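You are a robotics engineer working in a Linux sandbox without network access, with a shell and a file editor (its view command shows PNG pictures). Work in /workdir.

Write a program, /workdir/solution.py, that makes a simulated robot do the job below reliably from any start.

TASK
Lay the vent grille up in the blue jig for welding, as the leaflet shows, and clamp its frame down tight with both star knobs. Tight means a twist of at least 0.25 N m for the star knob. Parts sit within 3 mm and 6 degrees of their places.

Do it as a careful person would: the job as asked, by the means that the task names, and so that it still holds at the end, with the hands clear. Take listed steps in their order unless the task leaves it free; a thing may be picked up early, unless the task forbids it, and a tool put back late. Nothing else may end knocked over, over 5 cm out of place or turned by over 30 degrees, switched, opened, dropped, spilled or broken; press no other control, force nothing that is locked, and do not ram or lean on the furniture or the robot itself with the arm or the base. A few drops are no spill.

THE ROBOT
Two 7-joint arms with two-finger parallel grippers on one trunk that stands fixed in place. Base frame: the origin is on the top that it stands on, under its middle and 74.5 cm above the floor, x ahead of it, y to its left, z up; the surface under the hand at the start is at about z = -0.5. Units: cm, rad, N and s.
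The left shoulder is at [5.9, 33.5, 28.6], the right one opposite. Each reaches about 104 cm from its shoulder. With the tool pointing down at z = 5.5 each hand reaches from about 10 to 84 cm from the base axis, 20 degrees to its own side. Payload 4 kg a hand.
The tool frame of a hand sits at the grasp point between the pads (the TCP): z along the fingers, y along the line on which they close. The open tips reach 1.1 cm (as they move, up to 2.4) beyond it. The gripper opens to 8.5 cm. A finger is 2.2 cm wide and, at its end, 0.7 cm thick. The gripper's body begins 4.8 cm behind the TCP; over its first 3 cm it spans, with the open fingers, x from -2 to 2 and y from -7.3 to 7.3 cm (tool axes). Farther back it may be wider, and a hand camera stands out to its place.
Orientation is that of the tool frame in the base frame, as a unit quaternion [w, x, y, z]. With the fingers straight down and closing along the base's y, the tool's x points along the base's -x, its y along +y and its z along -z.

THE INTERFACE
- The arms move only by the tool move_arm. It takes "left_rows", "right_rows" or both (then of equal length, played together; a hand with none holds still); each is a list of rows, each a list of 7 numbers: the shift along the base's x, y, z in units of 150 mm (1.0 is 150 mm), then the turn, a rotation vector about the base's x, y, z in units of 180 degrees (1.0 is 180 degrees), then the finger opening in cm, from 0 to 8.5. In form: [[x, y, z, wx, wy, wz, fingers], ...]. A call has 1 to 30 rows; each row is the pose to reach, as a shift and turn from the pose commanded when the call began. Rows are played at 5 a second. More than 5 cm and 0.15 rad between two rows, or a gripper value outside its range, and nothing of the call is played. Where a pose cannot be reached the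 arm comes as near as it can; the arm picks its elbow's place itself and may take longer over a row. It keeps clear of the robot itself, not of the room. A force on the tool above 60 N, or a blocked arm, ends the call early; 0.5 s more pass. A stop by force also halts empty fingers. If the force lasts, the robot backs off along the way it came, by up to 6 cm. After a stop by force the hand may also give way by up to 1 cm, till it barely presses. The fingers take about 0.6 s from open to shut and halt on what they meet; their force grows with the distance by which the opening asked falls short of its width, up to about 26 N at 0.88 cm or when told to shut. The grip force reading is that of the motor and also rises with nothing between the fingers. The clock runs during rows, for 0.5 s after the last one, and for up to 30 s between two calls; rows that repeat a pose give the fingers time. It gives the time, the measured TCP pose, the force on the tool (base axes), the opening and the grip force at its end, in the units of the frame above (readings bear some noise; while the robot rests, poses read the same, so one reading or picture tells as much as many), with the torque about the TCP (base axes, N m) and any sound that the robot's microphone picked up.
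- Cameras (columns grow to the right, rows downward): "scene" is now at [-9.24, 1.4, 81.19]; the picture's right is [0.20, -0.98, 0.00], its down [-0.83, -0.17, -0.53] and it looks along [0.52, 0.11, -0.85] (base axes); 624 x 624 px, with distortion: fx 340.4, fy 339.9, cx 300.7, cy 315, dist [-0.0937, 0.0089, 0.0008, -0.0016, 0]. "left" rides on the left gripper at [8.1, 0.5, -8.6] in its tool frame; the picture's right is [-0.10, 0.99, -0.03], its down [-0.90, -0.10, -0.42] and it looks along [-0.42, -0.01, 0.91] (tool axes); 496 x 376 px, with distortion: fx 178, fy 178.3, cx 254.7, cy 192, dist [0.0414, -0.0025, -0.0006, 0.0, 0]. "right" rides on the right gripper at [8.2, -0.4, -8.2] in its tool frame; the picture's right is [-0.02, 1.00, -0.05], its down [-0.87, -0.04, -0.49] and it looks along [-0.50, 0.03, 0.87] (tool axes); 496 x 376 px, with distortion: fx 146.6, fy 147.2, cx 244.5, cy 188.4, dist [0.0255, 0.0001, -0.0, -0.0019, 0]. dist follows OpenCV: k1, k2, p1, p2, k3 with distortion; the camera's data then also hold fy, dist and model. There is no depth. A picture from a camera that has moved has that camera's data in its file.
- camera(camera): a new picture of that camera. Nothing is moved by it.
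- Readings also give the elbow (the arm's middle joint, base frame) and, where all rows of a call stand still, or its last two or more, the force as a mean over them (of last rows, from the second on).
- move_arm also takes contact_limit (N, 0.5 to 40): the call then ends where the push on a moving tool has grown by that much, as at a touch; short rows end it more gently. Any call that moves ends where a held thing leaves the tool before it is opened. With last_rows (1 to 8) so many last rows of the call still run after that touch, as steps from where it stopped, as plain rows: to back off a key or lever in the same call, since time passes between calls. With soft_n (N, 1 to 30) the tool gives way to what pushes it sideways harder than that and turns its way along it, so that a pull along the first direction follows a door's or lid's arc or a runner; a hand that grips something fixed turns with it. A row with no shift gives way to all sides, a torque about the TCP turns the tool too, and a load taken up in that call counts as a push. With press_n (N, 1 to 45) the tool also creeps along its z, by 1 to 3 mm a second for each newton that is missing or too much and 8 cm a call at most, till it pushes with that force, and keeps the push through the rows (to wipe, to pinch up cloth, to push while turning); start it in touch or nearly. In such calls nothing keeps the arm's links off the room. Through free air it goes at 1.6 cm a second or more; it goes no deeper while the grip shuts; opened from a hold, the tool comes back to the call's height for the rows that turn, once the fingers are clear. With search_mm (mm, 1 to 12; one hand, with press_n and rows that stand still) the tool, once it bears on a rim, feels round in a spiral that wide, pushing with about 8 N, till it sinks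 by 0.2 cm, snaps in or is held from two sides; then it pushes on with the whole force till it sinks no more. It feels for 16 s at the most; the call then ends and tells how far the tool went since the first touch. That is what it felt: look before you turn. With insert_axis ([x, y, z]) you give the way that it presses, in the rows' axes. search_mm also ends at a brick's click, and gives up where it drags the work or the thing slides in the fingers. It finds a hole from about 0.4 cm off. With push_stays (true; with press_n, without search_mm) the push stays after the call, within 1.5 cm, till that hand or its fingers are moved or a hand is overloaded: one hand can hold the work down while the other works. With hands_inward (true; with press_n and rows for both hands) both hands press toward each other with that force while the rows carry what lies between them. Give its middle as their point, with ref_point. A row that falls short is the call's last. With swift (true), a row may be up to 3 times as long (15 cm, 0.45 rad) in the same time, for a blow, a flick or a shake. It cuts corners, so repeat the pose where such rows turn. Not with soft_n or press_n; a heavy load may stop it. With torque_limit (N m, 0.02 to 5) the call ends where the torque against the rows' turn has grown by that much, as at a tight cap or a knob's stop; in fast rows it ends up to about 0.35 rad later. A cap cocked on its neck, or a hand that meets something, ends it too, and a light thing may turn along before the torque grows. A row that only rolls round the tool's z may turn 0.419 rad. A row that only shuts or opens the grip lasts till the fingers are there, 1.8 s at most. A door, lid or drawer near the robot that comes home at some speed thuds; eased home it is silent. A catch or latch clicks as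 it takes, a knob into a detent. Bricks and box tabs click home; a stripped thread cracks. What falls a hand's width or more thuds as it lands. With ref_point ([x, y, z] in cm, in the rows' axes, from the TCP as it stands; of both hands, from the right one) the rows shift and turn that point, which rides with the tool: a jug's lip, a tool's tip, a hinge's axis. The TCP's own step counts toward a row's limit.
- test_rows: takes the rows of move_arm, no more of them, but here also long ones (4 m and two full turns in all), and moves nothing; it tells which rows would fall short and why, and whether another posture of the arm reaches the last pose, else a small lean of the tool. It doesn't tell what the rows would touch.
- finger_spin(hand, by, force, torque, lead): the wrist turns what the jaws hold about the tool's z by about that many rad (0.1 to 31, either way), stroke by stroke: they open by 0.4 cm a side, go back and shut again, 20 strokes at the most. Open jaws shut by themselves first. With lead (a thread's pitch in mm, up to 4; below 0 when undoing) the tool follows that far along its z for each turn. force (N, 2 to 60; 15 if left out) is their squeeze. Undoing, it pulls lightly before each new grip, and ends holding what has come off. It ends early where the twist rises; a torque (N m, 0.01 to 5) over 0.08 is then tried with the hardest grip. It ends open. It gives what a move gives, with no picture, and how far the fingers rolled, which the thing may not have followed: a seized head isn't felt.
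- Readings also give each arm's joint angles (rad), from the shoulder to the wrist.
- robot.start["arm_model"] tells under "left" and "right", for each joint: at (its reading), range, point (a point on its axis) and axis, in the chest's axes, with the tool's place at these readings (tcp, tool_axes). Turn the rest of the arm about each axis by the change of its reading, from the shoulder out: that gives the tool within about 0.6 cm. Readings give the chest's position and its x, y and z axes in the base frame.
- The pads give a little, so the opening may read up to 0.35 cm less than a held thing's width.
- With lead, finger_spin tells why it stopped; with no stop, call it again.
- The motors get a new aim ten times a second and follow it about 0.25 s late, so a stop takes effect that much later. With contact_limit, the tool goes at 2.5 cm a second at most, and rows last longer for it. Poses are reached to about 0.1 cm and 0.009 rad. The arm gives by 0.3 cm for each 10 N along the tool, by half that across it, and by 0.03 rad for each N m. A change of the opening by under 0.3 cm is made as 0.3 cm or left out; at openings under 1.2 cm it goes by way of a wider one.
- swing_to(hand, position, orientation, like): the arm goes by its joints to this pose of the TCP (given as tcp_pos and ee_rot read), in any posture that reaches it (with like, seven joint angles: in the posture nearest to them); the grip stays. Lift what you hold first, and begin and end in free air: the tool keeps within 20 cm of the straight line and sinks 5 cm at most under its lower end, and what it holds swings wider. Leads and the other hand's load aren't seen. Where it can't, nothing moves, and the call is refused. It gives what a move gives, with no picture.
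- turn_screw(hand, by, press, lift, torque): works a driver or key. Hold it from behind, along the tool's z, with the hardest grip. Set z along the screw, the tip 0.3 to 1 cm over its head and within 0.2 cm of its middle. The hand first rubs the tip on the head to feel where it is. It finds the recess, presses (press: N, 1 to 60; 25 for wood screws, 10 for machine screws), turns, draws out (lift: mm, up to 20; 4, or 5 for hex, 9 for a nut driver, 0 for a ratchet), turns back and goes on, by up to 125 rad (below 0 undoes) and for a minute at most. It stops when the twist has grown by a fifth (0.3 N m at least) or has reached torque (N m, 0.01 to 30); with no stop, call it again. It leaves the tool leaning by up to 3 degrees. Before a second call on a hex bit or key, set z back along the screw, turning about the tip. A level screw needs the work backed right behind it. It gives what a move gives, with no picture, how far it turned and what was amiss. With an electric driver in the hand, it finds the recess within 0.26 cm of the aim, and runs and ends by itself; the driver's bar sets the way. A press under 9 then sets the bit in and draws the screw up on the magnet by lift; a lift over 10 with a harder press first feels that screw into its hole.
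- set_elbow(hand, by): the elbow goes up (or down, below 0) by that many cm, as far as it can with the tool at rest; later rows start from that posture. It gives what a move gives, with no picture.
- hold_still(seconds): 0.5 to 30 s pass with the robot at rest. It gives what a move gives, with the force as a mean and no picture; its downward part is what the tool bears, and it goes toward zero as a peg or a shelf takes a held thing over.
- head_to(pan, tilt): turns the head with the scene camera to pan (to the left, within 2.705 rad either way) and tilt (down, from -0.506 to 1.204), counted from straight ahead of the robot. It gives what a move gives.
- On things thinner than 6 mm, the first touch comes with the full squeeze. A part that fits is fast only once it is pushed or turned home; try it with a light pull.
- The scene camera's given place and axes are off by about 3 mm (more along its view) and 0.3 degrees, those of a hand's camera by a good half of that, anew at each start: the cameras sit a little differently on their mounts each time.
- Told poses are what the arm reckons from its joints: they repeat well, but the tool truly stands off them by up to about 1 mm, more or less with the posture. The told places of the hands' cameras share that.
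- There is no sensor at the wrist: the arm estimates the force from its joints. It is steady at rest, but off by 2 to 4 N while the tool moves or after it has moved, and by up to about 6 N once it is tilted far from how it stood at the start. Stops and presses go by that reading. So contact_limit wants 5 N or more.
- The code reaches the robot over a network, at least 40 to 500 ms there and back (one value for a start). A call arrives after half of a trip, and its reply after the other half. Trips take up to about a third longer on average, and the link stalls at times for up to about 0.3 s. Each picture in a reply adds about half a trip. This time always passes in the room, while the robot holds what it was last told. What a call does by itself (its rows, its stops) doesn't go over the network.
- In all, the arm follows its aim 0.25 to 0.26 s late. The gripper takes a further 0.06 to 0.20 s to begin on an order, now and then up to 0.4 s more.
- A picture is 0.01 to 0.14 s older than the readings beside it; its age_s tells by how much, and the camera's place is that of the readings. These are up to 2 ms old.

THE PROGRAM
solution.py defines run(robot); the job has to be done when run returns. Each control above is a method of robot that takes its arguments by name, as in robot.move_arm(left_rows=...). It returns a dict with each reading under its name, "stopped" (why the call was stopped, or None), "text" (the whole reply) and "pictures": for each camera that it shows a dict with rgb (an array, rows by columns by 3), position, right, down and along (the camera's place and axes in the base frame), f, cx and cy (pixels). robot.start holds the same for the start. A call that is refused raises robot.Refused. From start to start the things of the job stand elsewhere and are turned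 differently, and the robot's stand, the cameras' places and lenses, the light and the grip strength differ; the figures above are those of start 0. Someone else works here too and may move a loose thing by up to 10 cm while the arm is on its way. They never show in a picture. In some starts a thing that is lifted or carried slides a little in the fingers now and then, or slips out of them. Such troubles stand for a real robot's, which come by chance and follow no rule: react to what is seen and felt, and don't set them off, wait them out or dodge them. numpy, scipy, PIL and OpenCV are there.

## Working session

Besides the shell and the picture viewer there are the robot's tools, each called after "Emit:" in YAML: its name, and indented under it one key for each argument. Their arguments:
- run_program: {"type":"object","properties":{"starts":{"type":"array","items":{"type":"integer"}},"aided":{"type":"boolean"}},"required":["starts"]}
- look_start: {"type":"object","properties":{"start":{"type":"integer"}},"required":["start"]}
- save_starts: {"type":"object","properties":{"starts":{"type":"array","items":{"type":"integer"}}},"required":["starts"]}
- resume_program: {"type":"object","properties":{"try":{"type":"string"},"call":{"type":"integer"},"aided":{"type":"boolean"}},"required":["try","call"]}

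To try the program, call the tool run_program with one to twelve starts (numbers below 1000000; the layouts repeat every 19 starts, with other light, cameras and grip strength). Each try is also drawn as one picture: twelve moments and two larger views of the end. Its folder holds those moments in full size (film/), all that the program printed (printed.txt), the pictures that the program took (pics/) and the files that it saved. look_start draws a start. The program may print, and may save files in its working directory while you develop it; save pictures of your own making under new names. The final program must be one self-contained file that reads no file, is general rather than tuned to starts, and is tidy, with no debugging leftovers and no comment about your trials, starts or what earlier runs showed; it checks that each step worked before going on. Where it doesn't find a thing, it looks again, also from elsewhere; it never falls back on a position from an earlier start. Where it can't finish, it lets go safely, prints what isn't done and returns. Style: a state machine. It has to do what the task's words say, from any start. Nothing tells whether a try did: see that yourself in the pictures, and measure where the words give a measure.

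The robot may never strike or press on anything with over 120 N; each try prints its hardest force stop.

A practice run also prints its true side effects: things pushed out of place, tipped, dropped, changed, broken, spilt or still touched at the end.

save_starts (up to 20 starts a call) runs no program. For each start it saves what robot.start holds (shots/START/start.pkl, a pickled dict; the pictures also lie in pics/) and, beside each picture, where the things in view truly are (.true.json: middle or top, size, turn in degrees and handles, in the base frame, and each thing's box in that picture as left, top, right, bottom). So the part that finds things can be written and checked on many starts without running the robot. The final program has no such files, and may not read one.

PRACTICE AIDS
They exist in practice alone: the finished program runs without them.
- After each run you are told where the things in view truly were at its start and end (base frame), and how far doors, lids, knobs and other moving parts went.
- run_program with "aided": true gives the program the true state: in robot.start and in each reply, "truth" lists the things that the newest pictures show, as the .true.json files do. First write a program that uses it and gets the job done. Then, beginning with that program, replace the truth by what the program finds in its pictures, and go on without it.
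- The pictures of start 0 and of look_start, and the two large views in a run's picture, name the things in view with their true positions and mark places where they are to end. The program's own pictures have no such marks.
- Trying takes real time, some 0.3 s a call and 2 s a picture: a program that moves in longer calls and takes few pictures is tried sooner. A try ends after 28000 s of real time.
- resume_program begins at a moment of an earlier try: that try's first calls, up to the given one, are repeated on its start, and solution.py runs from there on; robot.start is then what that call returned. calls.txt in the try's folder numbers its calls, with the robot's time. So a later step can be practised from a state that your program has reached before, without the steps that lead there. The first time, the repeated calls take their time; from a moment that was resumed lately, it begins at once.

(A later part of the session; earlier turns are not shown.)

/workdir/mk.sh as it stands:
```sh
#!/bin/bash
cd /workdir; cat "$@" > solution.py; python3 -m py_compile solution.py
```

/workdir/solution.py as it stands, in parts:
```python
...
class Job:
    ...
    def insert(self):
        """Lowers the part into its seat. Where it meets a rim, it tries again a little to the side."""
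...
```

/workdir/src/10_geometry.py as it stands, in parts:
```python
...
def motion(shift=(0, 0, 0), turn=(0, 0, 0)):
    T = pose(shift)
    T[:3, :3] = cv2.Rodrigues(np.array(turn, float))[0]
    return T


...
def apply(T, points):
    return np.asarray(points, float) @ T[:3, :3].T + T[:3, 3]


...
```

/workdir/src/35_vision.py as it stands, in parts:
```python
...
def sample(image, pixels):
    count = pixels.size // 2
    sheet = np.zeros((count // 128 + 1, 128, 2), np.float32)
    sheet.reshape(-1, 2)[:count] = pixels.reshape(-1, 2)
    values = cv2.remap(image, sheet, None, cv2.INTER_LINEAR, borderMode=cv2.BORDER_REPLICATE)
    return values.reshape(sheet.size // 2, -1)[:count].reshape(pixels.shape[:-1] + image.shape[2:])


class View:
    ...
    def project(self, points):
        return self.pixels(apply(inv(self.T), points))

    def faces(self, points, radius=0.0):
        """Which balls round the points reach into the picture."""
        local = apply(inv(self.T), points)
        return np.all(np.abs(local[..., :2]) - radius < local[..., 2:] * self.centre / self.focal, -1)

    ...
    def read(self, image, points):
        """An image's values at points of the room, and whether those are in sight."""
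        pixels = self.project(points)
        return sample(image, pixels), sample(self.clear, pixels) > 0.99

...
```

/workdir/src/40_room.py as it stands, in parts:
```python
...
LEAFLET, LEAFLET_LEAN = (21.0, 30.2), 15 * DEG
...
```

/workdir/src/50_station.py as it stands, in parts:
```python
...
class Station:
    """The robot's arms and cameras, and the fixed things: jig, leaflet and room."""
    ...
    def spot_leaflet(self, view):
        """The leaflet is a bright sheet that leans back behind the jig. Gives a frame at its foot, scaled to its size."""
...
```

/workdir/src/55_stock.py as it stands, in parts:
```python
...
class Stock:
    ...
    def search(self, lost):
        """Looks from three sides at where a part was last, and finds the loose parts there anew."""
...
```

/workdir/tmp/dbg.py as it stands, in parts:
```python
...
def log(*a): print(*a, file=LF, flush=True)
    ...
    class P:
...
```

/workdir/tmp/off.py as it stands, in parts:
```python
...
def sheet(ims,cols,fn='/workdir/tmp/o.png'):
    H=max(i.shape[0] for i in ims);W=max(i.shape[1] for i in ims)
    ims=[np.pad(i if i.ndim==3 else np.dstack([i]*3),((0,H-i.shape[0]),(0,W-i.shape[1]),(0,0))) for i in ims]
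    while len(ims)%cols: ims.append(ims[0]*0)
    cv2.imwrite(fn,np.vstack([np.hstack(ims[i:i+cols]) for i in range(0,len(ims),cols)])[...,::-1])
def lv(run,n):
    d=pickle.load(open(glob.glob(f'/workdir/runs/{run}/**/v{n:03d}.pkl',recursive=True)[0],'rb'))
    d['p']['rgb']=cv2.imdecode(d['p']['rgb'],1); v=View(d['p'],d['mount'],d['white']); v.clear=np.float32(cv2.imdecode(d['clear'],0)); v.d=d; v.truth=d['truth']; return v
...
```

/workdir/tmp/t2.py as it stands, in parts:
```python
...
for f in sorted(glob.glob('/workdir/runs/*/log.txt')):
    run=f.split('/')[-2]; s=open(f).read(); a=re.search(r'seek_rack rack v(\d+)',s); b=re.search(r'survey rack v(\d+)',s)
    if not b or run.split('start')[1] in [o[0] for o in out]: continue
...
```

```bash
cd /workdir; cat > tmp/ends.py <<'E'
import glob,cv2,sys,numpy as np
ims=[]
for d in sorted(glob.glob('/workdir/runs/%s_start*'%sys.argv[1])):
    f=sorted(glob.glob(d+'/film/*'))[-1]
    im=cv2.imread(f); h,w=im.shape[:2]
    im=im[int(h*.15):int(h*.72),int(w*.2):int(w*.85)]
    im=cv2.resize(im,(320,280)); cv2.putText(im,d.split('start')[1],(5,20),0,.6,(0,255,255),2)
    ims.append(im)
while len(ims)%4: ims.append(ims[0]*0)
cv2.imwrite('/workdir/tmp/ends.png',np.vstack([np.hstack(ims[i:i+4]) for i in range(0,len(ims),4)]))
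E
python3 tmp/ends.py 017; cat runs/017_start1008/printed.txt; tail -5 runs/017_start1008/calls.txt | cut -c1-200; grep -h "spin" runs/017_*/log.txt | grep -o "stopped:.*" | sed -E 's/[0-9.]+/N/g' | sort | uniq -c
```

```text
Done: the grille is laid up and both knobs are tight.
540 1677.8 s move_arm
541 1678.8 s move_arm
542 1682.0 s swing_to
543 1685.1 s swing_to
544 1688.3 s swing_to
     40 stopped: the twist at the wrist rose to the torque asked for']
```

View /workdir/tmp/ends.png

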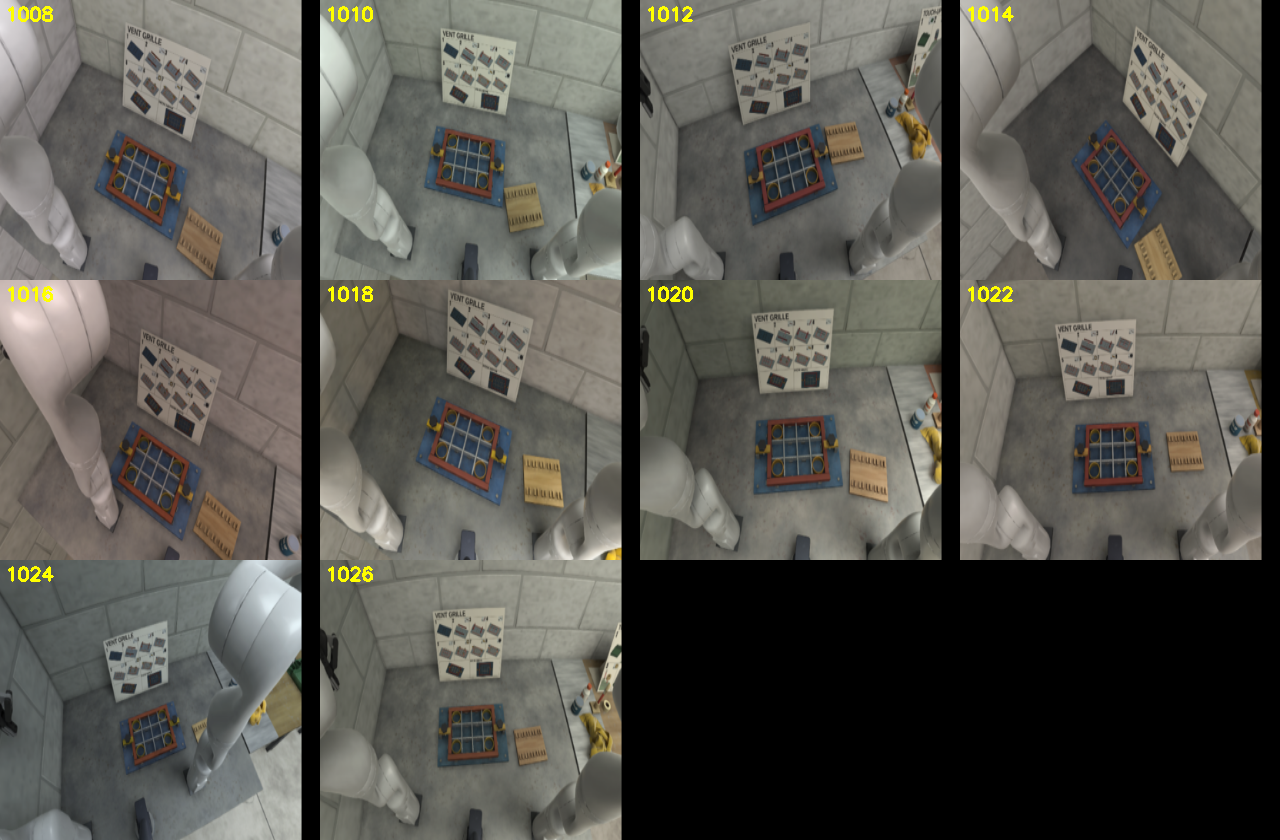

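```bash
cd /workdir/tmp; sed -n '315,327p' ../runs/017_start1018/log.txt | sed 's/  */ /g' | cut -c1-130; cat > t3.py <<'E'
from cases import *
ims=[]
for f in sorted(glob.glob('/workdir/runs/01[67]_*/log.txt')):
    run=f.split('/')[-2]; a=int(re.search(r'seek_rack rack v(\d+)',open(f).read())[1])
    v=lv(run,a); st=Station.__new__(Station); st.jig=v.d['jig']; F=st.spot_leaflet(v)@motion(turn=(0,LEAFLET_LEAN,0))
    y,z=np.meshgrid(np.linspace(21,-21,380),np.linspace(27,0,245)); P=apply(F,np.dstack([0*y,y,z]))
    best=None
    for n in range(0,a+60):
        w=lv(run,n); u=w.project(P[::20,::20]); ok=(sample(w.clear,u)>.99)&w.faces(P[::20,::20])
        area=abs(cv2.contourArea(cv2.convexHull(np.float32(u.reshape(-1,2)))))
        s=ok.mean()**6*area
        if best is None or s>best[0]: best=s,w
    im=best[1].read(best[1].rgb,P)[0]; im=np.uint8(np.clip((im/np.percentile(im,80))**.7*235,0,255)); cv2.putText(im,run[-4:],(3,240),0,.5,(255,0,0)); ims.append(im)
sheet(ims,4)
E
python3 t3.py
```

```text
 fit approach clamp v114 [65.8 49.4 0.2] d [-0. -0. 0.] [0. 0. 0.] sup 0.99 0.00 
PICK t1069 r889 c81 clamp left w2.45 op4.45 rough0 at [ 0. -0. -0.3] z[-0. -0. -1.]
 fit pick clamp v116 [65.8 49.4 0.2] d [ 0. -0.01 0. ] [0. 0. 0.1] sup 1.04 0.00 
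 play take [ 0.01 0.01 -0.01] F [-0. 4. 2.] M [-0.65 0.16 0.04] op 2.43 
CARRY t1081 r897 c81 
AIM t1081 r897 c82 
 fit has_slid clamp v117 [ 31.9 -12.9 6.7] d [-0.11 -0.03 0.4 ] [-0. -0.2 0. ] sup 1.00 0.00 
INSERT t1089 r907 c82 
 play insert [ 0.07 -0.05 0.63] F [0. 3. 2.] M [-0.48 0.04 0.15] op 2.43 stopped in row 17 (left hand): the force on the tool chan
 play insert [-0.07 -0.05 0.63] F [-1. 1. 1.] M [-0.17 -0.09 0.11] op 2.43 stopped in row 7 (left hand): the force on the tool cha
 play insert [ 0.04 -0.03 0.65] F [ 0. -2. 0.] M [-0.22 0.03 0.04] op 2.43 stopped in row 7 (left hand): the force on the tool cha
 play insert [0.09 0.11 0.65] F [0. 1. 3.] M [-0.13 -0.06 0.02] op 2.43 stopped in row 7 (left hand): the force on the tool change
 play insert [-0.03 -0.01 0.64] F [0. 2. 1.] M [-0.16 -0.18 0.07] op 2.43 stopped in row 8 (left hand): the force on the tool chan
```

View /workdir/tmp/o.png

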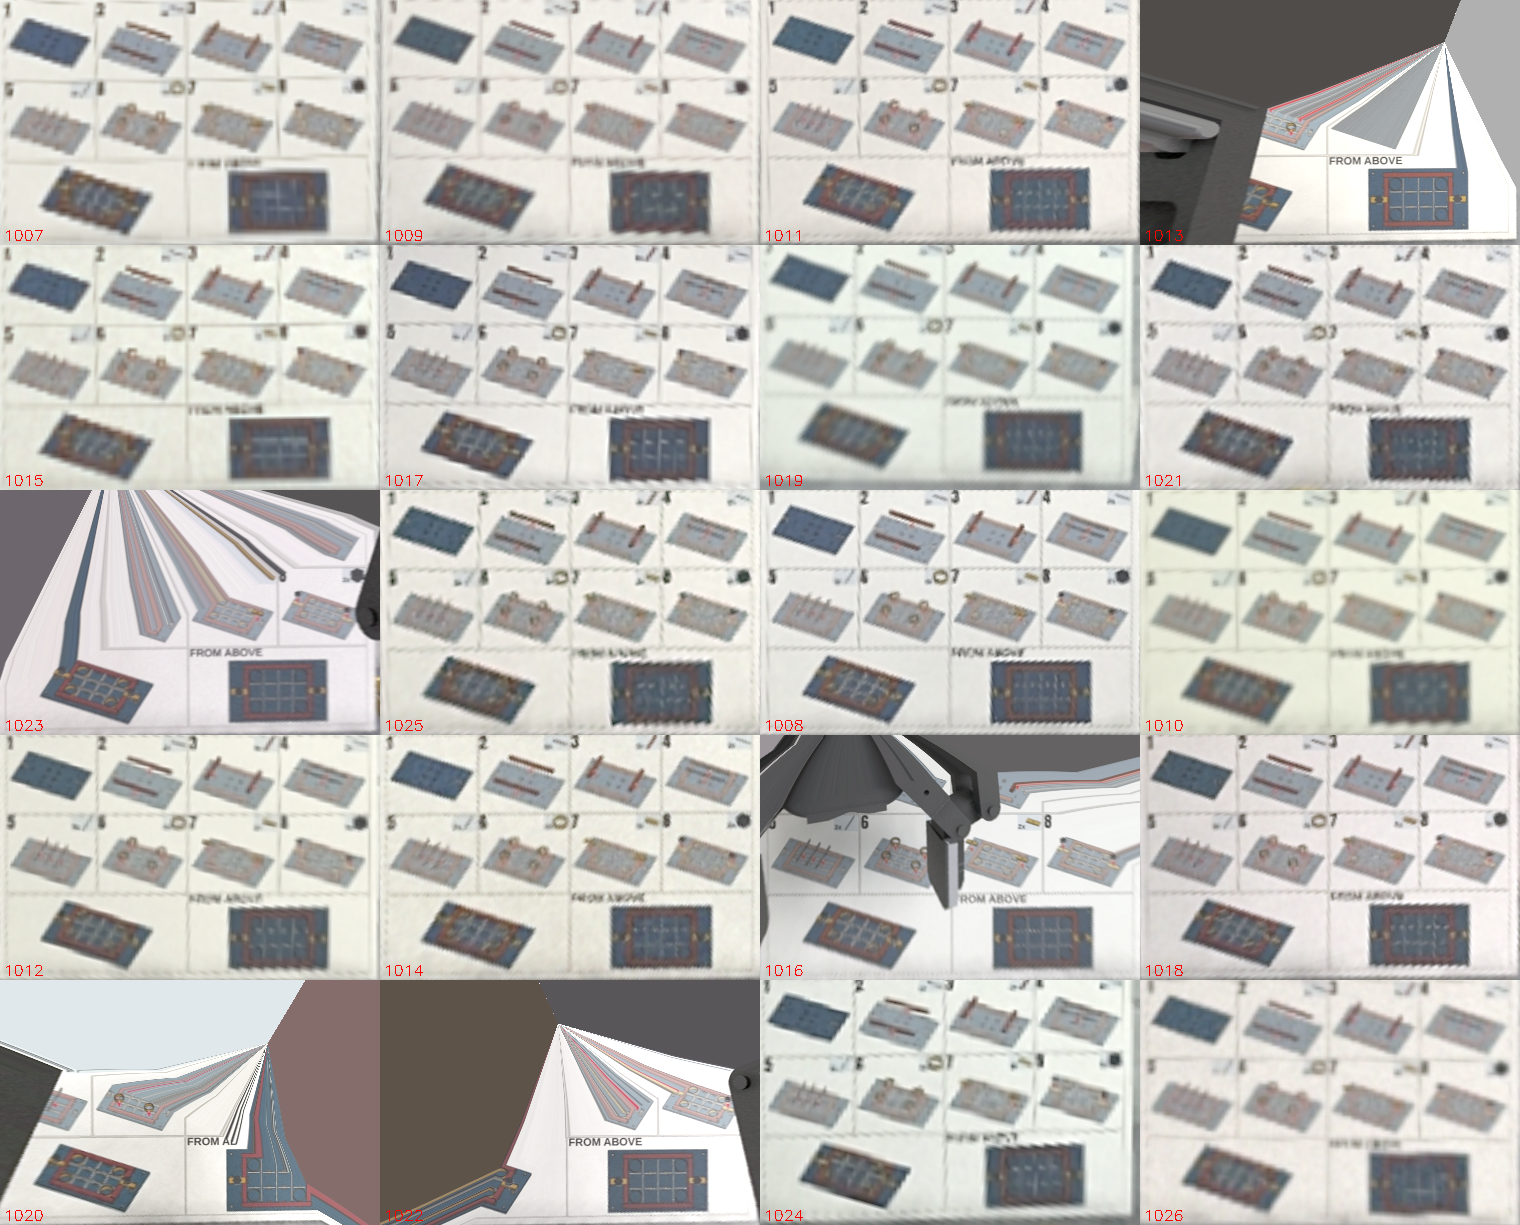

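```bash
cd /workdir; ./mk.sh src/*; wc solution.py; head -32 solution.py; grep -nE "open\(|pickle|truth|imwrite|imread|start [0-9]|TODO|debug|log\(|print\(|sleep" solution.py; awk 'length>140' solution.py | wc -l; python3 - <<'E'
import ast,re,collections
s=open('solution.py').read(); t=ast.parse(s)
words=collections.Counter(re.findall(r'[A-Za-z_]\w*',s))
names=set()
for n in ast.walk(t):
    if isinstance(n,(ast.FunctionDef,ast.ClassDef)): names.add(n.name)
    if isinstance(n,ast.Name) and isinstance(n.ctx,ast.Store): names.add(n.id)
    if isinstance(n,ast.Attribute) and isinstance(n.ctx,ast.Store): names.add(n.attr)
    if isinstance(n,ast.alias): names.add(n.asname or n.name)
print('unused:',[n for n in names if words[n]<2])
for f in ast.walk(t):
    if isinstance(f,ast.FunctionDef):
        st={n.id for n in ast.walk(f) if isinstance(n,ast.Name) and isinstance(n.ctx,ast.Store)}|{a.arg for a in f.args.args}
        ld={n.id for n in ast.walk(f) if isinstance(n,ast.Name) and isinstance(n.ctx,ast.Load)}
        if st-ld-{'_','self'}: print(f.name,st-ld-{'_','self'})
E
grep -nE "^\s*#" solution.py | grep -v -- '-----' | cut -c1-160
```

```text
 1850 12191 97187 solution.py
import collections
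import contextlib
import itertools

import cv2
import numpy as np
from scipy import ndimage
from scipy.sparse.csgraph import dijkstra
from scipy.spatial.transform import Rotation

UP = np.array([0.0, 0.0, 1.0])
DEG = np.pi / 180


class Trouble(Exception):
    """A step did not work out; the state machine decides what comes next."""


# ---------------------------------------------------------------- geometry

def pose(xyz=(0, 0, 0), yaw=0.0):
    c, s = np.cos(yaw), np.sin(yaw)
    return np.array([[c, -s, 0, xyz[0]], [s, c, 0, xyz[1]], [0, 0, 1, xyz[2]], [0, 0, 0, 1.0]])


def motion(shift=(0, 0, 0), turn=(0, 0, 0)):
    T = pose(shift)
    T[:3, :3] = cv2.Rodrigues(np.array(turn, float))[0]
    return T


def moved(T, shift=(0, 0, 0), turn=(0, 0, 0)):
1033:        blue = np.log((rgb[..., 2] + 4) / (rgb[..., 0] + 4))
1049:        bench, light = raised(self.jig, -PLATE_THICKNESS), np.log(view.rgb.mean(2) + 8)
1524:                print('%s: %s' % (state.__name__, trouble))
1841:            print('Not done: the jig was not found, so nothing is laid up.')
1844:            print('Not done. Still to be put in place: ' + ', '.join('%d x %s' % entry for entry in left if entry[0]))
1846:            print('Done: the grille is laid up and both knobs are tight.')
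0
unused: ['force']
166:# Nominal sizes in cm; the kit's true scale is measured on the jig. The jig's frame lies in the middle of
167:# the plate's top, with x across the plate, away from the robot, and y along it.
174:# Stops, mirrored into all quarters: the axis that they face, the face's place and back, their middle and length.
460:# Each hue as a mix of red, green and blue that is 0 on grey.
1308:# The tool's pose in the part's frame; a rough grasp holds the part too loosely to seat it.
1311:# How much wider than the part the fingers open, how far they keep from other things, and what that costs.
```

```bash
cd /workdir; sed -n '60,170p' src/30_arm.py; sed -n '57,140p' src/40_room.py
```

```text
        frames = self.frames(-np.array(model['at']))
        self.axes = np.array([T[:3, :3] @ a for T, a in zip(frames, self.axes)])
        self.points = np.array([apply(T, p) for T, p in zip(frames, points)])
        self.tool = frames[6] @ tool
        self.base = self.points[0, :2]

    def frames(self, q):
        out, T = [], np.eye(4)
        for axis, point, angle in zip(self.axes, self.points, np.transpose(q)):
            K, angle = np.cross(np.eye(3), axis), angle[..., None, None]
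            step = np.eye(4) + 0 * angle
            step[..., :3, :3] += np.sin(angle) * K + (1 - np.cos(angle)) * (K @ K)
            step[..., :3, 3] = point - step[..., :3, :3] @ point
            T = T @ step
            out.append(T)
        return out

    def forward(self, q):
        """The tool's pose and the places of shoulder, elbow and wrist, for one or many postures."""
        frames = self.frames(q)
        joints = [frames[i][..., :3, :] @ np.r_[self.points[i], 1] for i in (1, 3, 5)]
        return frames[6] @ self.tool, np.stack(joints, -2)

    def inverse(self, T, spare=0.015):
        """Joint angles for a pose with the elbow straight up, or None."""
        shoulder, elbow, wrist = self.points[[1, 3, 5]]
        upper, fore, aside = elbow[2] - shoulder[2], wrist[2] - elbow[2], wrist[1] - self.base[1]
        x, y, z = apply(T, (0, 0, wrist[2] - self.tool[2, 3])) - (*self.base, shoulder[2])
        out = np.sqrt(max(x * x + y * y - aside ** 2, 1e-6))
        cosine = (out ** 2 + z ** 2 - upper ** 2 - fore ** 2) / (2 * upper * fore)
        if not -1 < cosine < np.cos(0.3):
            return None
        q1, q4 = np.arctan2(y, x) - np.arctan2(aside, out), np.arccos(cosine)
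        q2 = np.arctan2(out, z) - np.arctan2(fore * np.sin(q4), upper + fore * cosine)
        M = ((pose(yaw=q1) @ motion(turn=(0, q2 + q4, 0)))[:3, :3].T @ T[:3, :3] @ self.tool[:3, :3].T)
        q5 = wrapped(np.arctan2(M[1, 2], M[0, 2]), np.pi) if abs(M[1, 2]) > 0.01 else 0.0
        M = pose(yaw=-q5)[:3, :3] @ M
        q = np.array([q1, q2, 0, q4, q5, np.arctan2(M[0, 2], M[2, 2]), np.arctan2(M[1, 0], M[1, 1])])
        q[::2] *= np.sign(self.axes[::2, 2])
        spare = np.r_[[spare] * 6, 0.12]
        return q if np.all((q > self.limits[:, 0] + spare) & (q < self.limits[:, 1] - spare)) else None


class Arm:
    """The moves of one arm, in absolute poses."""

    def __init__(self, robot, side):
        self.robot, self.side = robot, side
        self.linkage = Linkage(robot.start['arm_model'][side], np.array(robot.start['chest position']))
        self.read(robot.start)
        self.aim, self.fingers = self.T, min(self.opening, 8.5)
        self.load = np.zeros((0, 4))

    def links(self, q):
        """Upper arm and forearm as balls."""
        share = np.linspace(0, 2, 17)
        centres = np.maximum(0, 1 - np.abs(share[:, None] - (0, 1, 2))) @ self.linkage.forward(q)[1]
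        radii = np.interp(share, (0, 0.3, 0.7, 1, 1.4, 1.7, 2), (7, 5.2, 5.2, 7, 4.8, 4.6, 5.3))
        return np.concatenate([centres, radii[:, None] + 0 * centres[..., :1]], -1)

    def read(self, reply):
        w, x, y, z = reply[self.side + '_ee_rot']
        self.T = pose(reply[self.side + '_tcp_pos'])
        self.T[:3, :3] = Rotation.from_quat([x, y, z, w]).as_matrix()
        self.q = np.array(reply[self.side + '_joint angles'])
        self.opening = reply[self.side + '_opening']
        self.force = np.array(reply[self.side + '_wrist_force'])
        self.reply = reply

    def play(self, poses, fingers=None, **options):
        """Plays the poses as rows. Gives why the call stopped early, or None."""
        self.fingers = self.fingers if fingers is None else float(np.clip(fingers, 0, 8.5))
        rows = [np.r_[(T - self.aim)[:3, 3] / 15, turn_between(self.aim, T) / np.pi, self.fingers].tolist()
                for T in poses]
        self.read(self.robot.move_arm(**{self.side + '_rows': rows}, **options))
        short = norm((self.T - poses[-1])[:3, 3]) > 1.0 or norm(turn_between(self.T, poses[-1])) > 0.06
        self.aim = self.T if self.reply['stopped'] or short else poses[-1]
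        return self.reply['stopped'] or ('fell short' if short else None)

    def line(self, T, fingers=None, step=2.0, **options):
        shift, turn = (T - self.aim)[:3, 3], turn_between(self.aim, T)
        n = int(np.clip(np.ceil(max(norm(shift) / step, norm(turn) / 0.1)), 1, 30))
        return self.play([moved(self.aim, shift * k / n, turn * k / n) for k in range(1, n + 1)], fingers, **options)

    def grip(self, fingers):
        if abs(fingers - self.fingers) > 0.05:
            self.play([self.aim], fingers)

    @property
    def empty(self):
        """Whether the fingers, told to shut, hold nothing."""
        return self.opening < 0.15 or 'left the tool' in (self.reply['stopped'] or '')

    def spin(self, by, torque, lead):
        self.read(self.robot.finger_spin(hand=self.side, by=by, torque=torque, lead=lead))
        self.aim, self.fingers = self.T, min(self.opening, 8.5)
        return self.reply

    def swing(self, q, T):
        """Goes by the joints to a pose; if that is refused, by rows along the same way. Gives why it did not get there, or None."""
        x, y, z, w = Rotation.from_matrix(T[:3, :3]).as_quat().tolist()
        try:
            self.read(self.robot.swing_to(hand=self.side, position=T[:3, 3].tolist(), orientation=[w, x, y, z], like=q.tolist()))
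        except self.robot.Refused:
            way = [*self.linkage.forward(np.linspace(self.q, q, 61)[1:-1])[0], T]
            return self.play(way[:30], contact_limit=15) or self.play(way[30:], contact_limit=15)
        self.aim = self.T if self.reply['stopped'] else T
        return self.reply['stopped']
    def route(self, arm, goal, wary):
        """Postures that lead the arm and its load to the goal, high over the loose things, or None.
        A wary route also keeps well off the leaflet, and leaves room for a load that sticks out further than thought."""
        overhang = arm.load + 0.35 * (arm.load - arm.load[::-1])

        def gaps(q):
            balls = carried(arm.linkage.forward(q)[0], np.vstack([hand_balls(arm.opening), arm.load]))
            return np.array([(balls[..., 2] - balls[..., 3]).min() - self.level, clearance(balls, [self.leaflet]),
                             *(self.spare(arm, q, arm.opening, load, self.other(arm).q) for load in (arm.load, overhang))])

        def free(i, j):
            postures = np.linspace(nodes[i], nodes[j], 3 + int(np.abs(nodes[j] - nodes[i]) @ (30, 30, 20, 25, 15, 15, 8)))
            near = norm(postures[:, None] - nodes[:2]) < 0.3
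            return all(np.all(gaps(postures[np.all(near == ends, 1)]) >= np.min([wanted, *at_ends[ends]], 0))
                       for ends in np.unique(near, axis=0))

        wanted = np.array([self.headroom, 3.0, 1.2, 1.2] if wary else [self.headroom, 1.2, 0.4, -np.inf])
        at_ends = np.array([gaps(arm.q), gaps(goal)]) - 0.15
        nodes, known = [arm.q, goal], {}
        for count in (2, 12, 40, 100):
            nodes += [q for q in self.vias(arm, goal, count - len(nodes)) if np.all(gaps(q) > wanted + 0.3)]
            cost = norm((np.array(nodes)[:, None] - nodes) * (2, 2, 2, 2, 2, 1, 0.6)) + 0.3
            while True:
                for edge in (edge for edge, ok in known.items() if not ok):
                    cost[edge] = cost[edge[::-1]] = 0
                before = dijkstra(cost, indices=1, return_predecessors=True)[1]
                if before[0] < 0:
                    break
                path = [0]
                while path[-1] != 1:
                    path.append(before[path[-1]])
                if all(known.get(edge) or known.setdefault(edge, free(*edge)) for edge in zip(path, path[1:])):
                    return [nodes[i] for i in path[1:]]
        return None

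    def vias(self, arm, goal, count):
        """Postures that the arm came by, and random ones: upright around the way to the goal, or over its two ends."""
        yield from self.trail[arm][-2:-2 - count // 10:-1]
        random, ends = self.random, np.array([arm.q, goal])
        start, end = arm.linkage.forward(ends)[1][:, 2] - (0, 0, 31)
        for k in range(count // 2):
            swivel, shoulder, elbow = random.uniform((-0.2, -0.25, -0.25), (0.2, 0, 0.15))
            yield np.clip(ends[k % 2] + (swivel, shoulder, 0, elbow, 0, 0, 0), *(arm.linkage.limits + (0.02, -0.02)).T)
        for _ in range(count * 3 // 2):
            place = start + (end - start) * np.clip(random.uniform(-0.2, 1.2), 0, 1)
            place += random.uniform((-1, -1, 0), (1, 1, 1)) * random.uniform(4, 12 + count / 2)
            q = arm.linkage.inverse(tool_pose(place, random.uniform(-np.pi, np.pi)))
            if q is not None:
                if random.random() < 0.6:
                    q[6] = np.interp(random.uniform(-0.4, 1.4), (0, 1), ends[:, 6])
                yield q

    def go(self, arm, T):
        """Swings the arm to a pose in free air. A posture that it fails to get to is not chosen again."""
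        goal = arm.linkage.inverse(T)
        route = None if goal is None else self.route(arm, goal, True) or self.route(arm, goal, False)
        if route is None:
            self.barred[arm] += [] if goal is None else [goal]
            raise Trouble('no free way for the %s arm' % arm.side)
        self.trail[arm] += route
        for end in route:
            start = arm.q
            pieces = int(np.ceil(np.max(np.abs(end - start) / (0.8, 0.6, 1, 0.7, 1.2, 0.9, 3.2)) + 1e-6))
            for k in range(1, pieces + 1):
                q = start + (end - start) * k / pieces
                stopped = arm.swing(q, T if end is goal and k == pieces else arm.linkage.forward(q)[0])
                if stopped:
                    self.barred[arm].append(goal)
                    raise Trouble('the %s arm was stopped on its way: %s' % (arm.side, stopped))

    def park(self, arm):
        """Folds the arm up high over its own base, out of the other's way and of the head's view."""
        for angle in (75, 50, 25, 0):
            q = np.array([np.sign(arm.linkage.base[1] * arm.linkage.axes[0, 2]) * angle * DEG, -0.3, 0, 1.55, 0, np.pi - 1.25, 0])
            if self.spare(arm, q, 8.5) > 3:
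                break
        if np.abs(q - arm.q)[:6].max() > 0.15:
            self.go(arm, arm.linkage.forward(q)[0])
```

```bash
cd /workdir; sed -i "/self.force = np.array/d" src/30_arm.py; sed -i "s/self\.force/np.array(self.reply[self.side + '_wrist_force'])/g" tmp/dbg.py; ./mk.sh src/*; grep -c "\.force" solution.py; tail -4 solution.py; cd /tmp && python3 -c "
import sys; sys.path.insert(0,'/workdir'); import solution; print(solution.run)"; md5sum /workdir/solution.py
```

```text
0


def run(robot):
    Job(robot).run()
<function run at 0x7f996a596700>
5b0a2548f484d190eb4907fee1846ace  /workdir/solution.py
```

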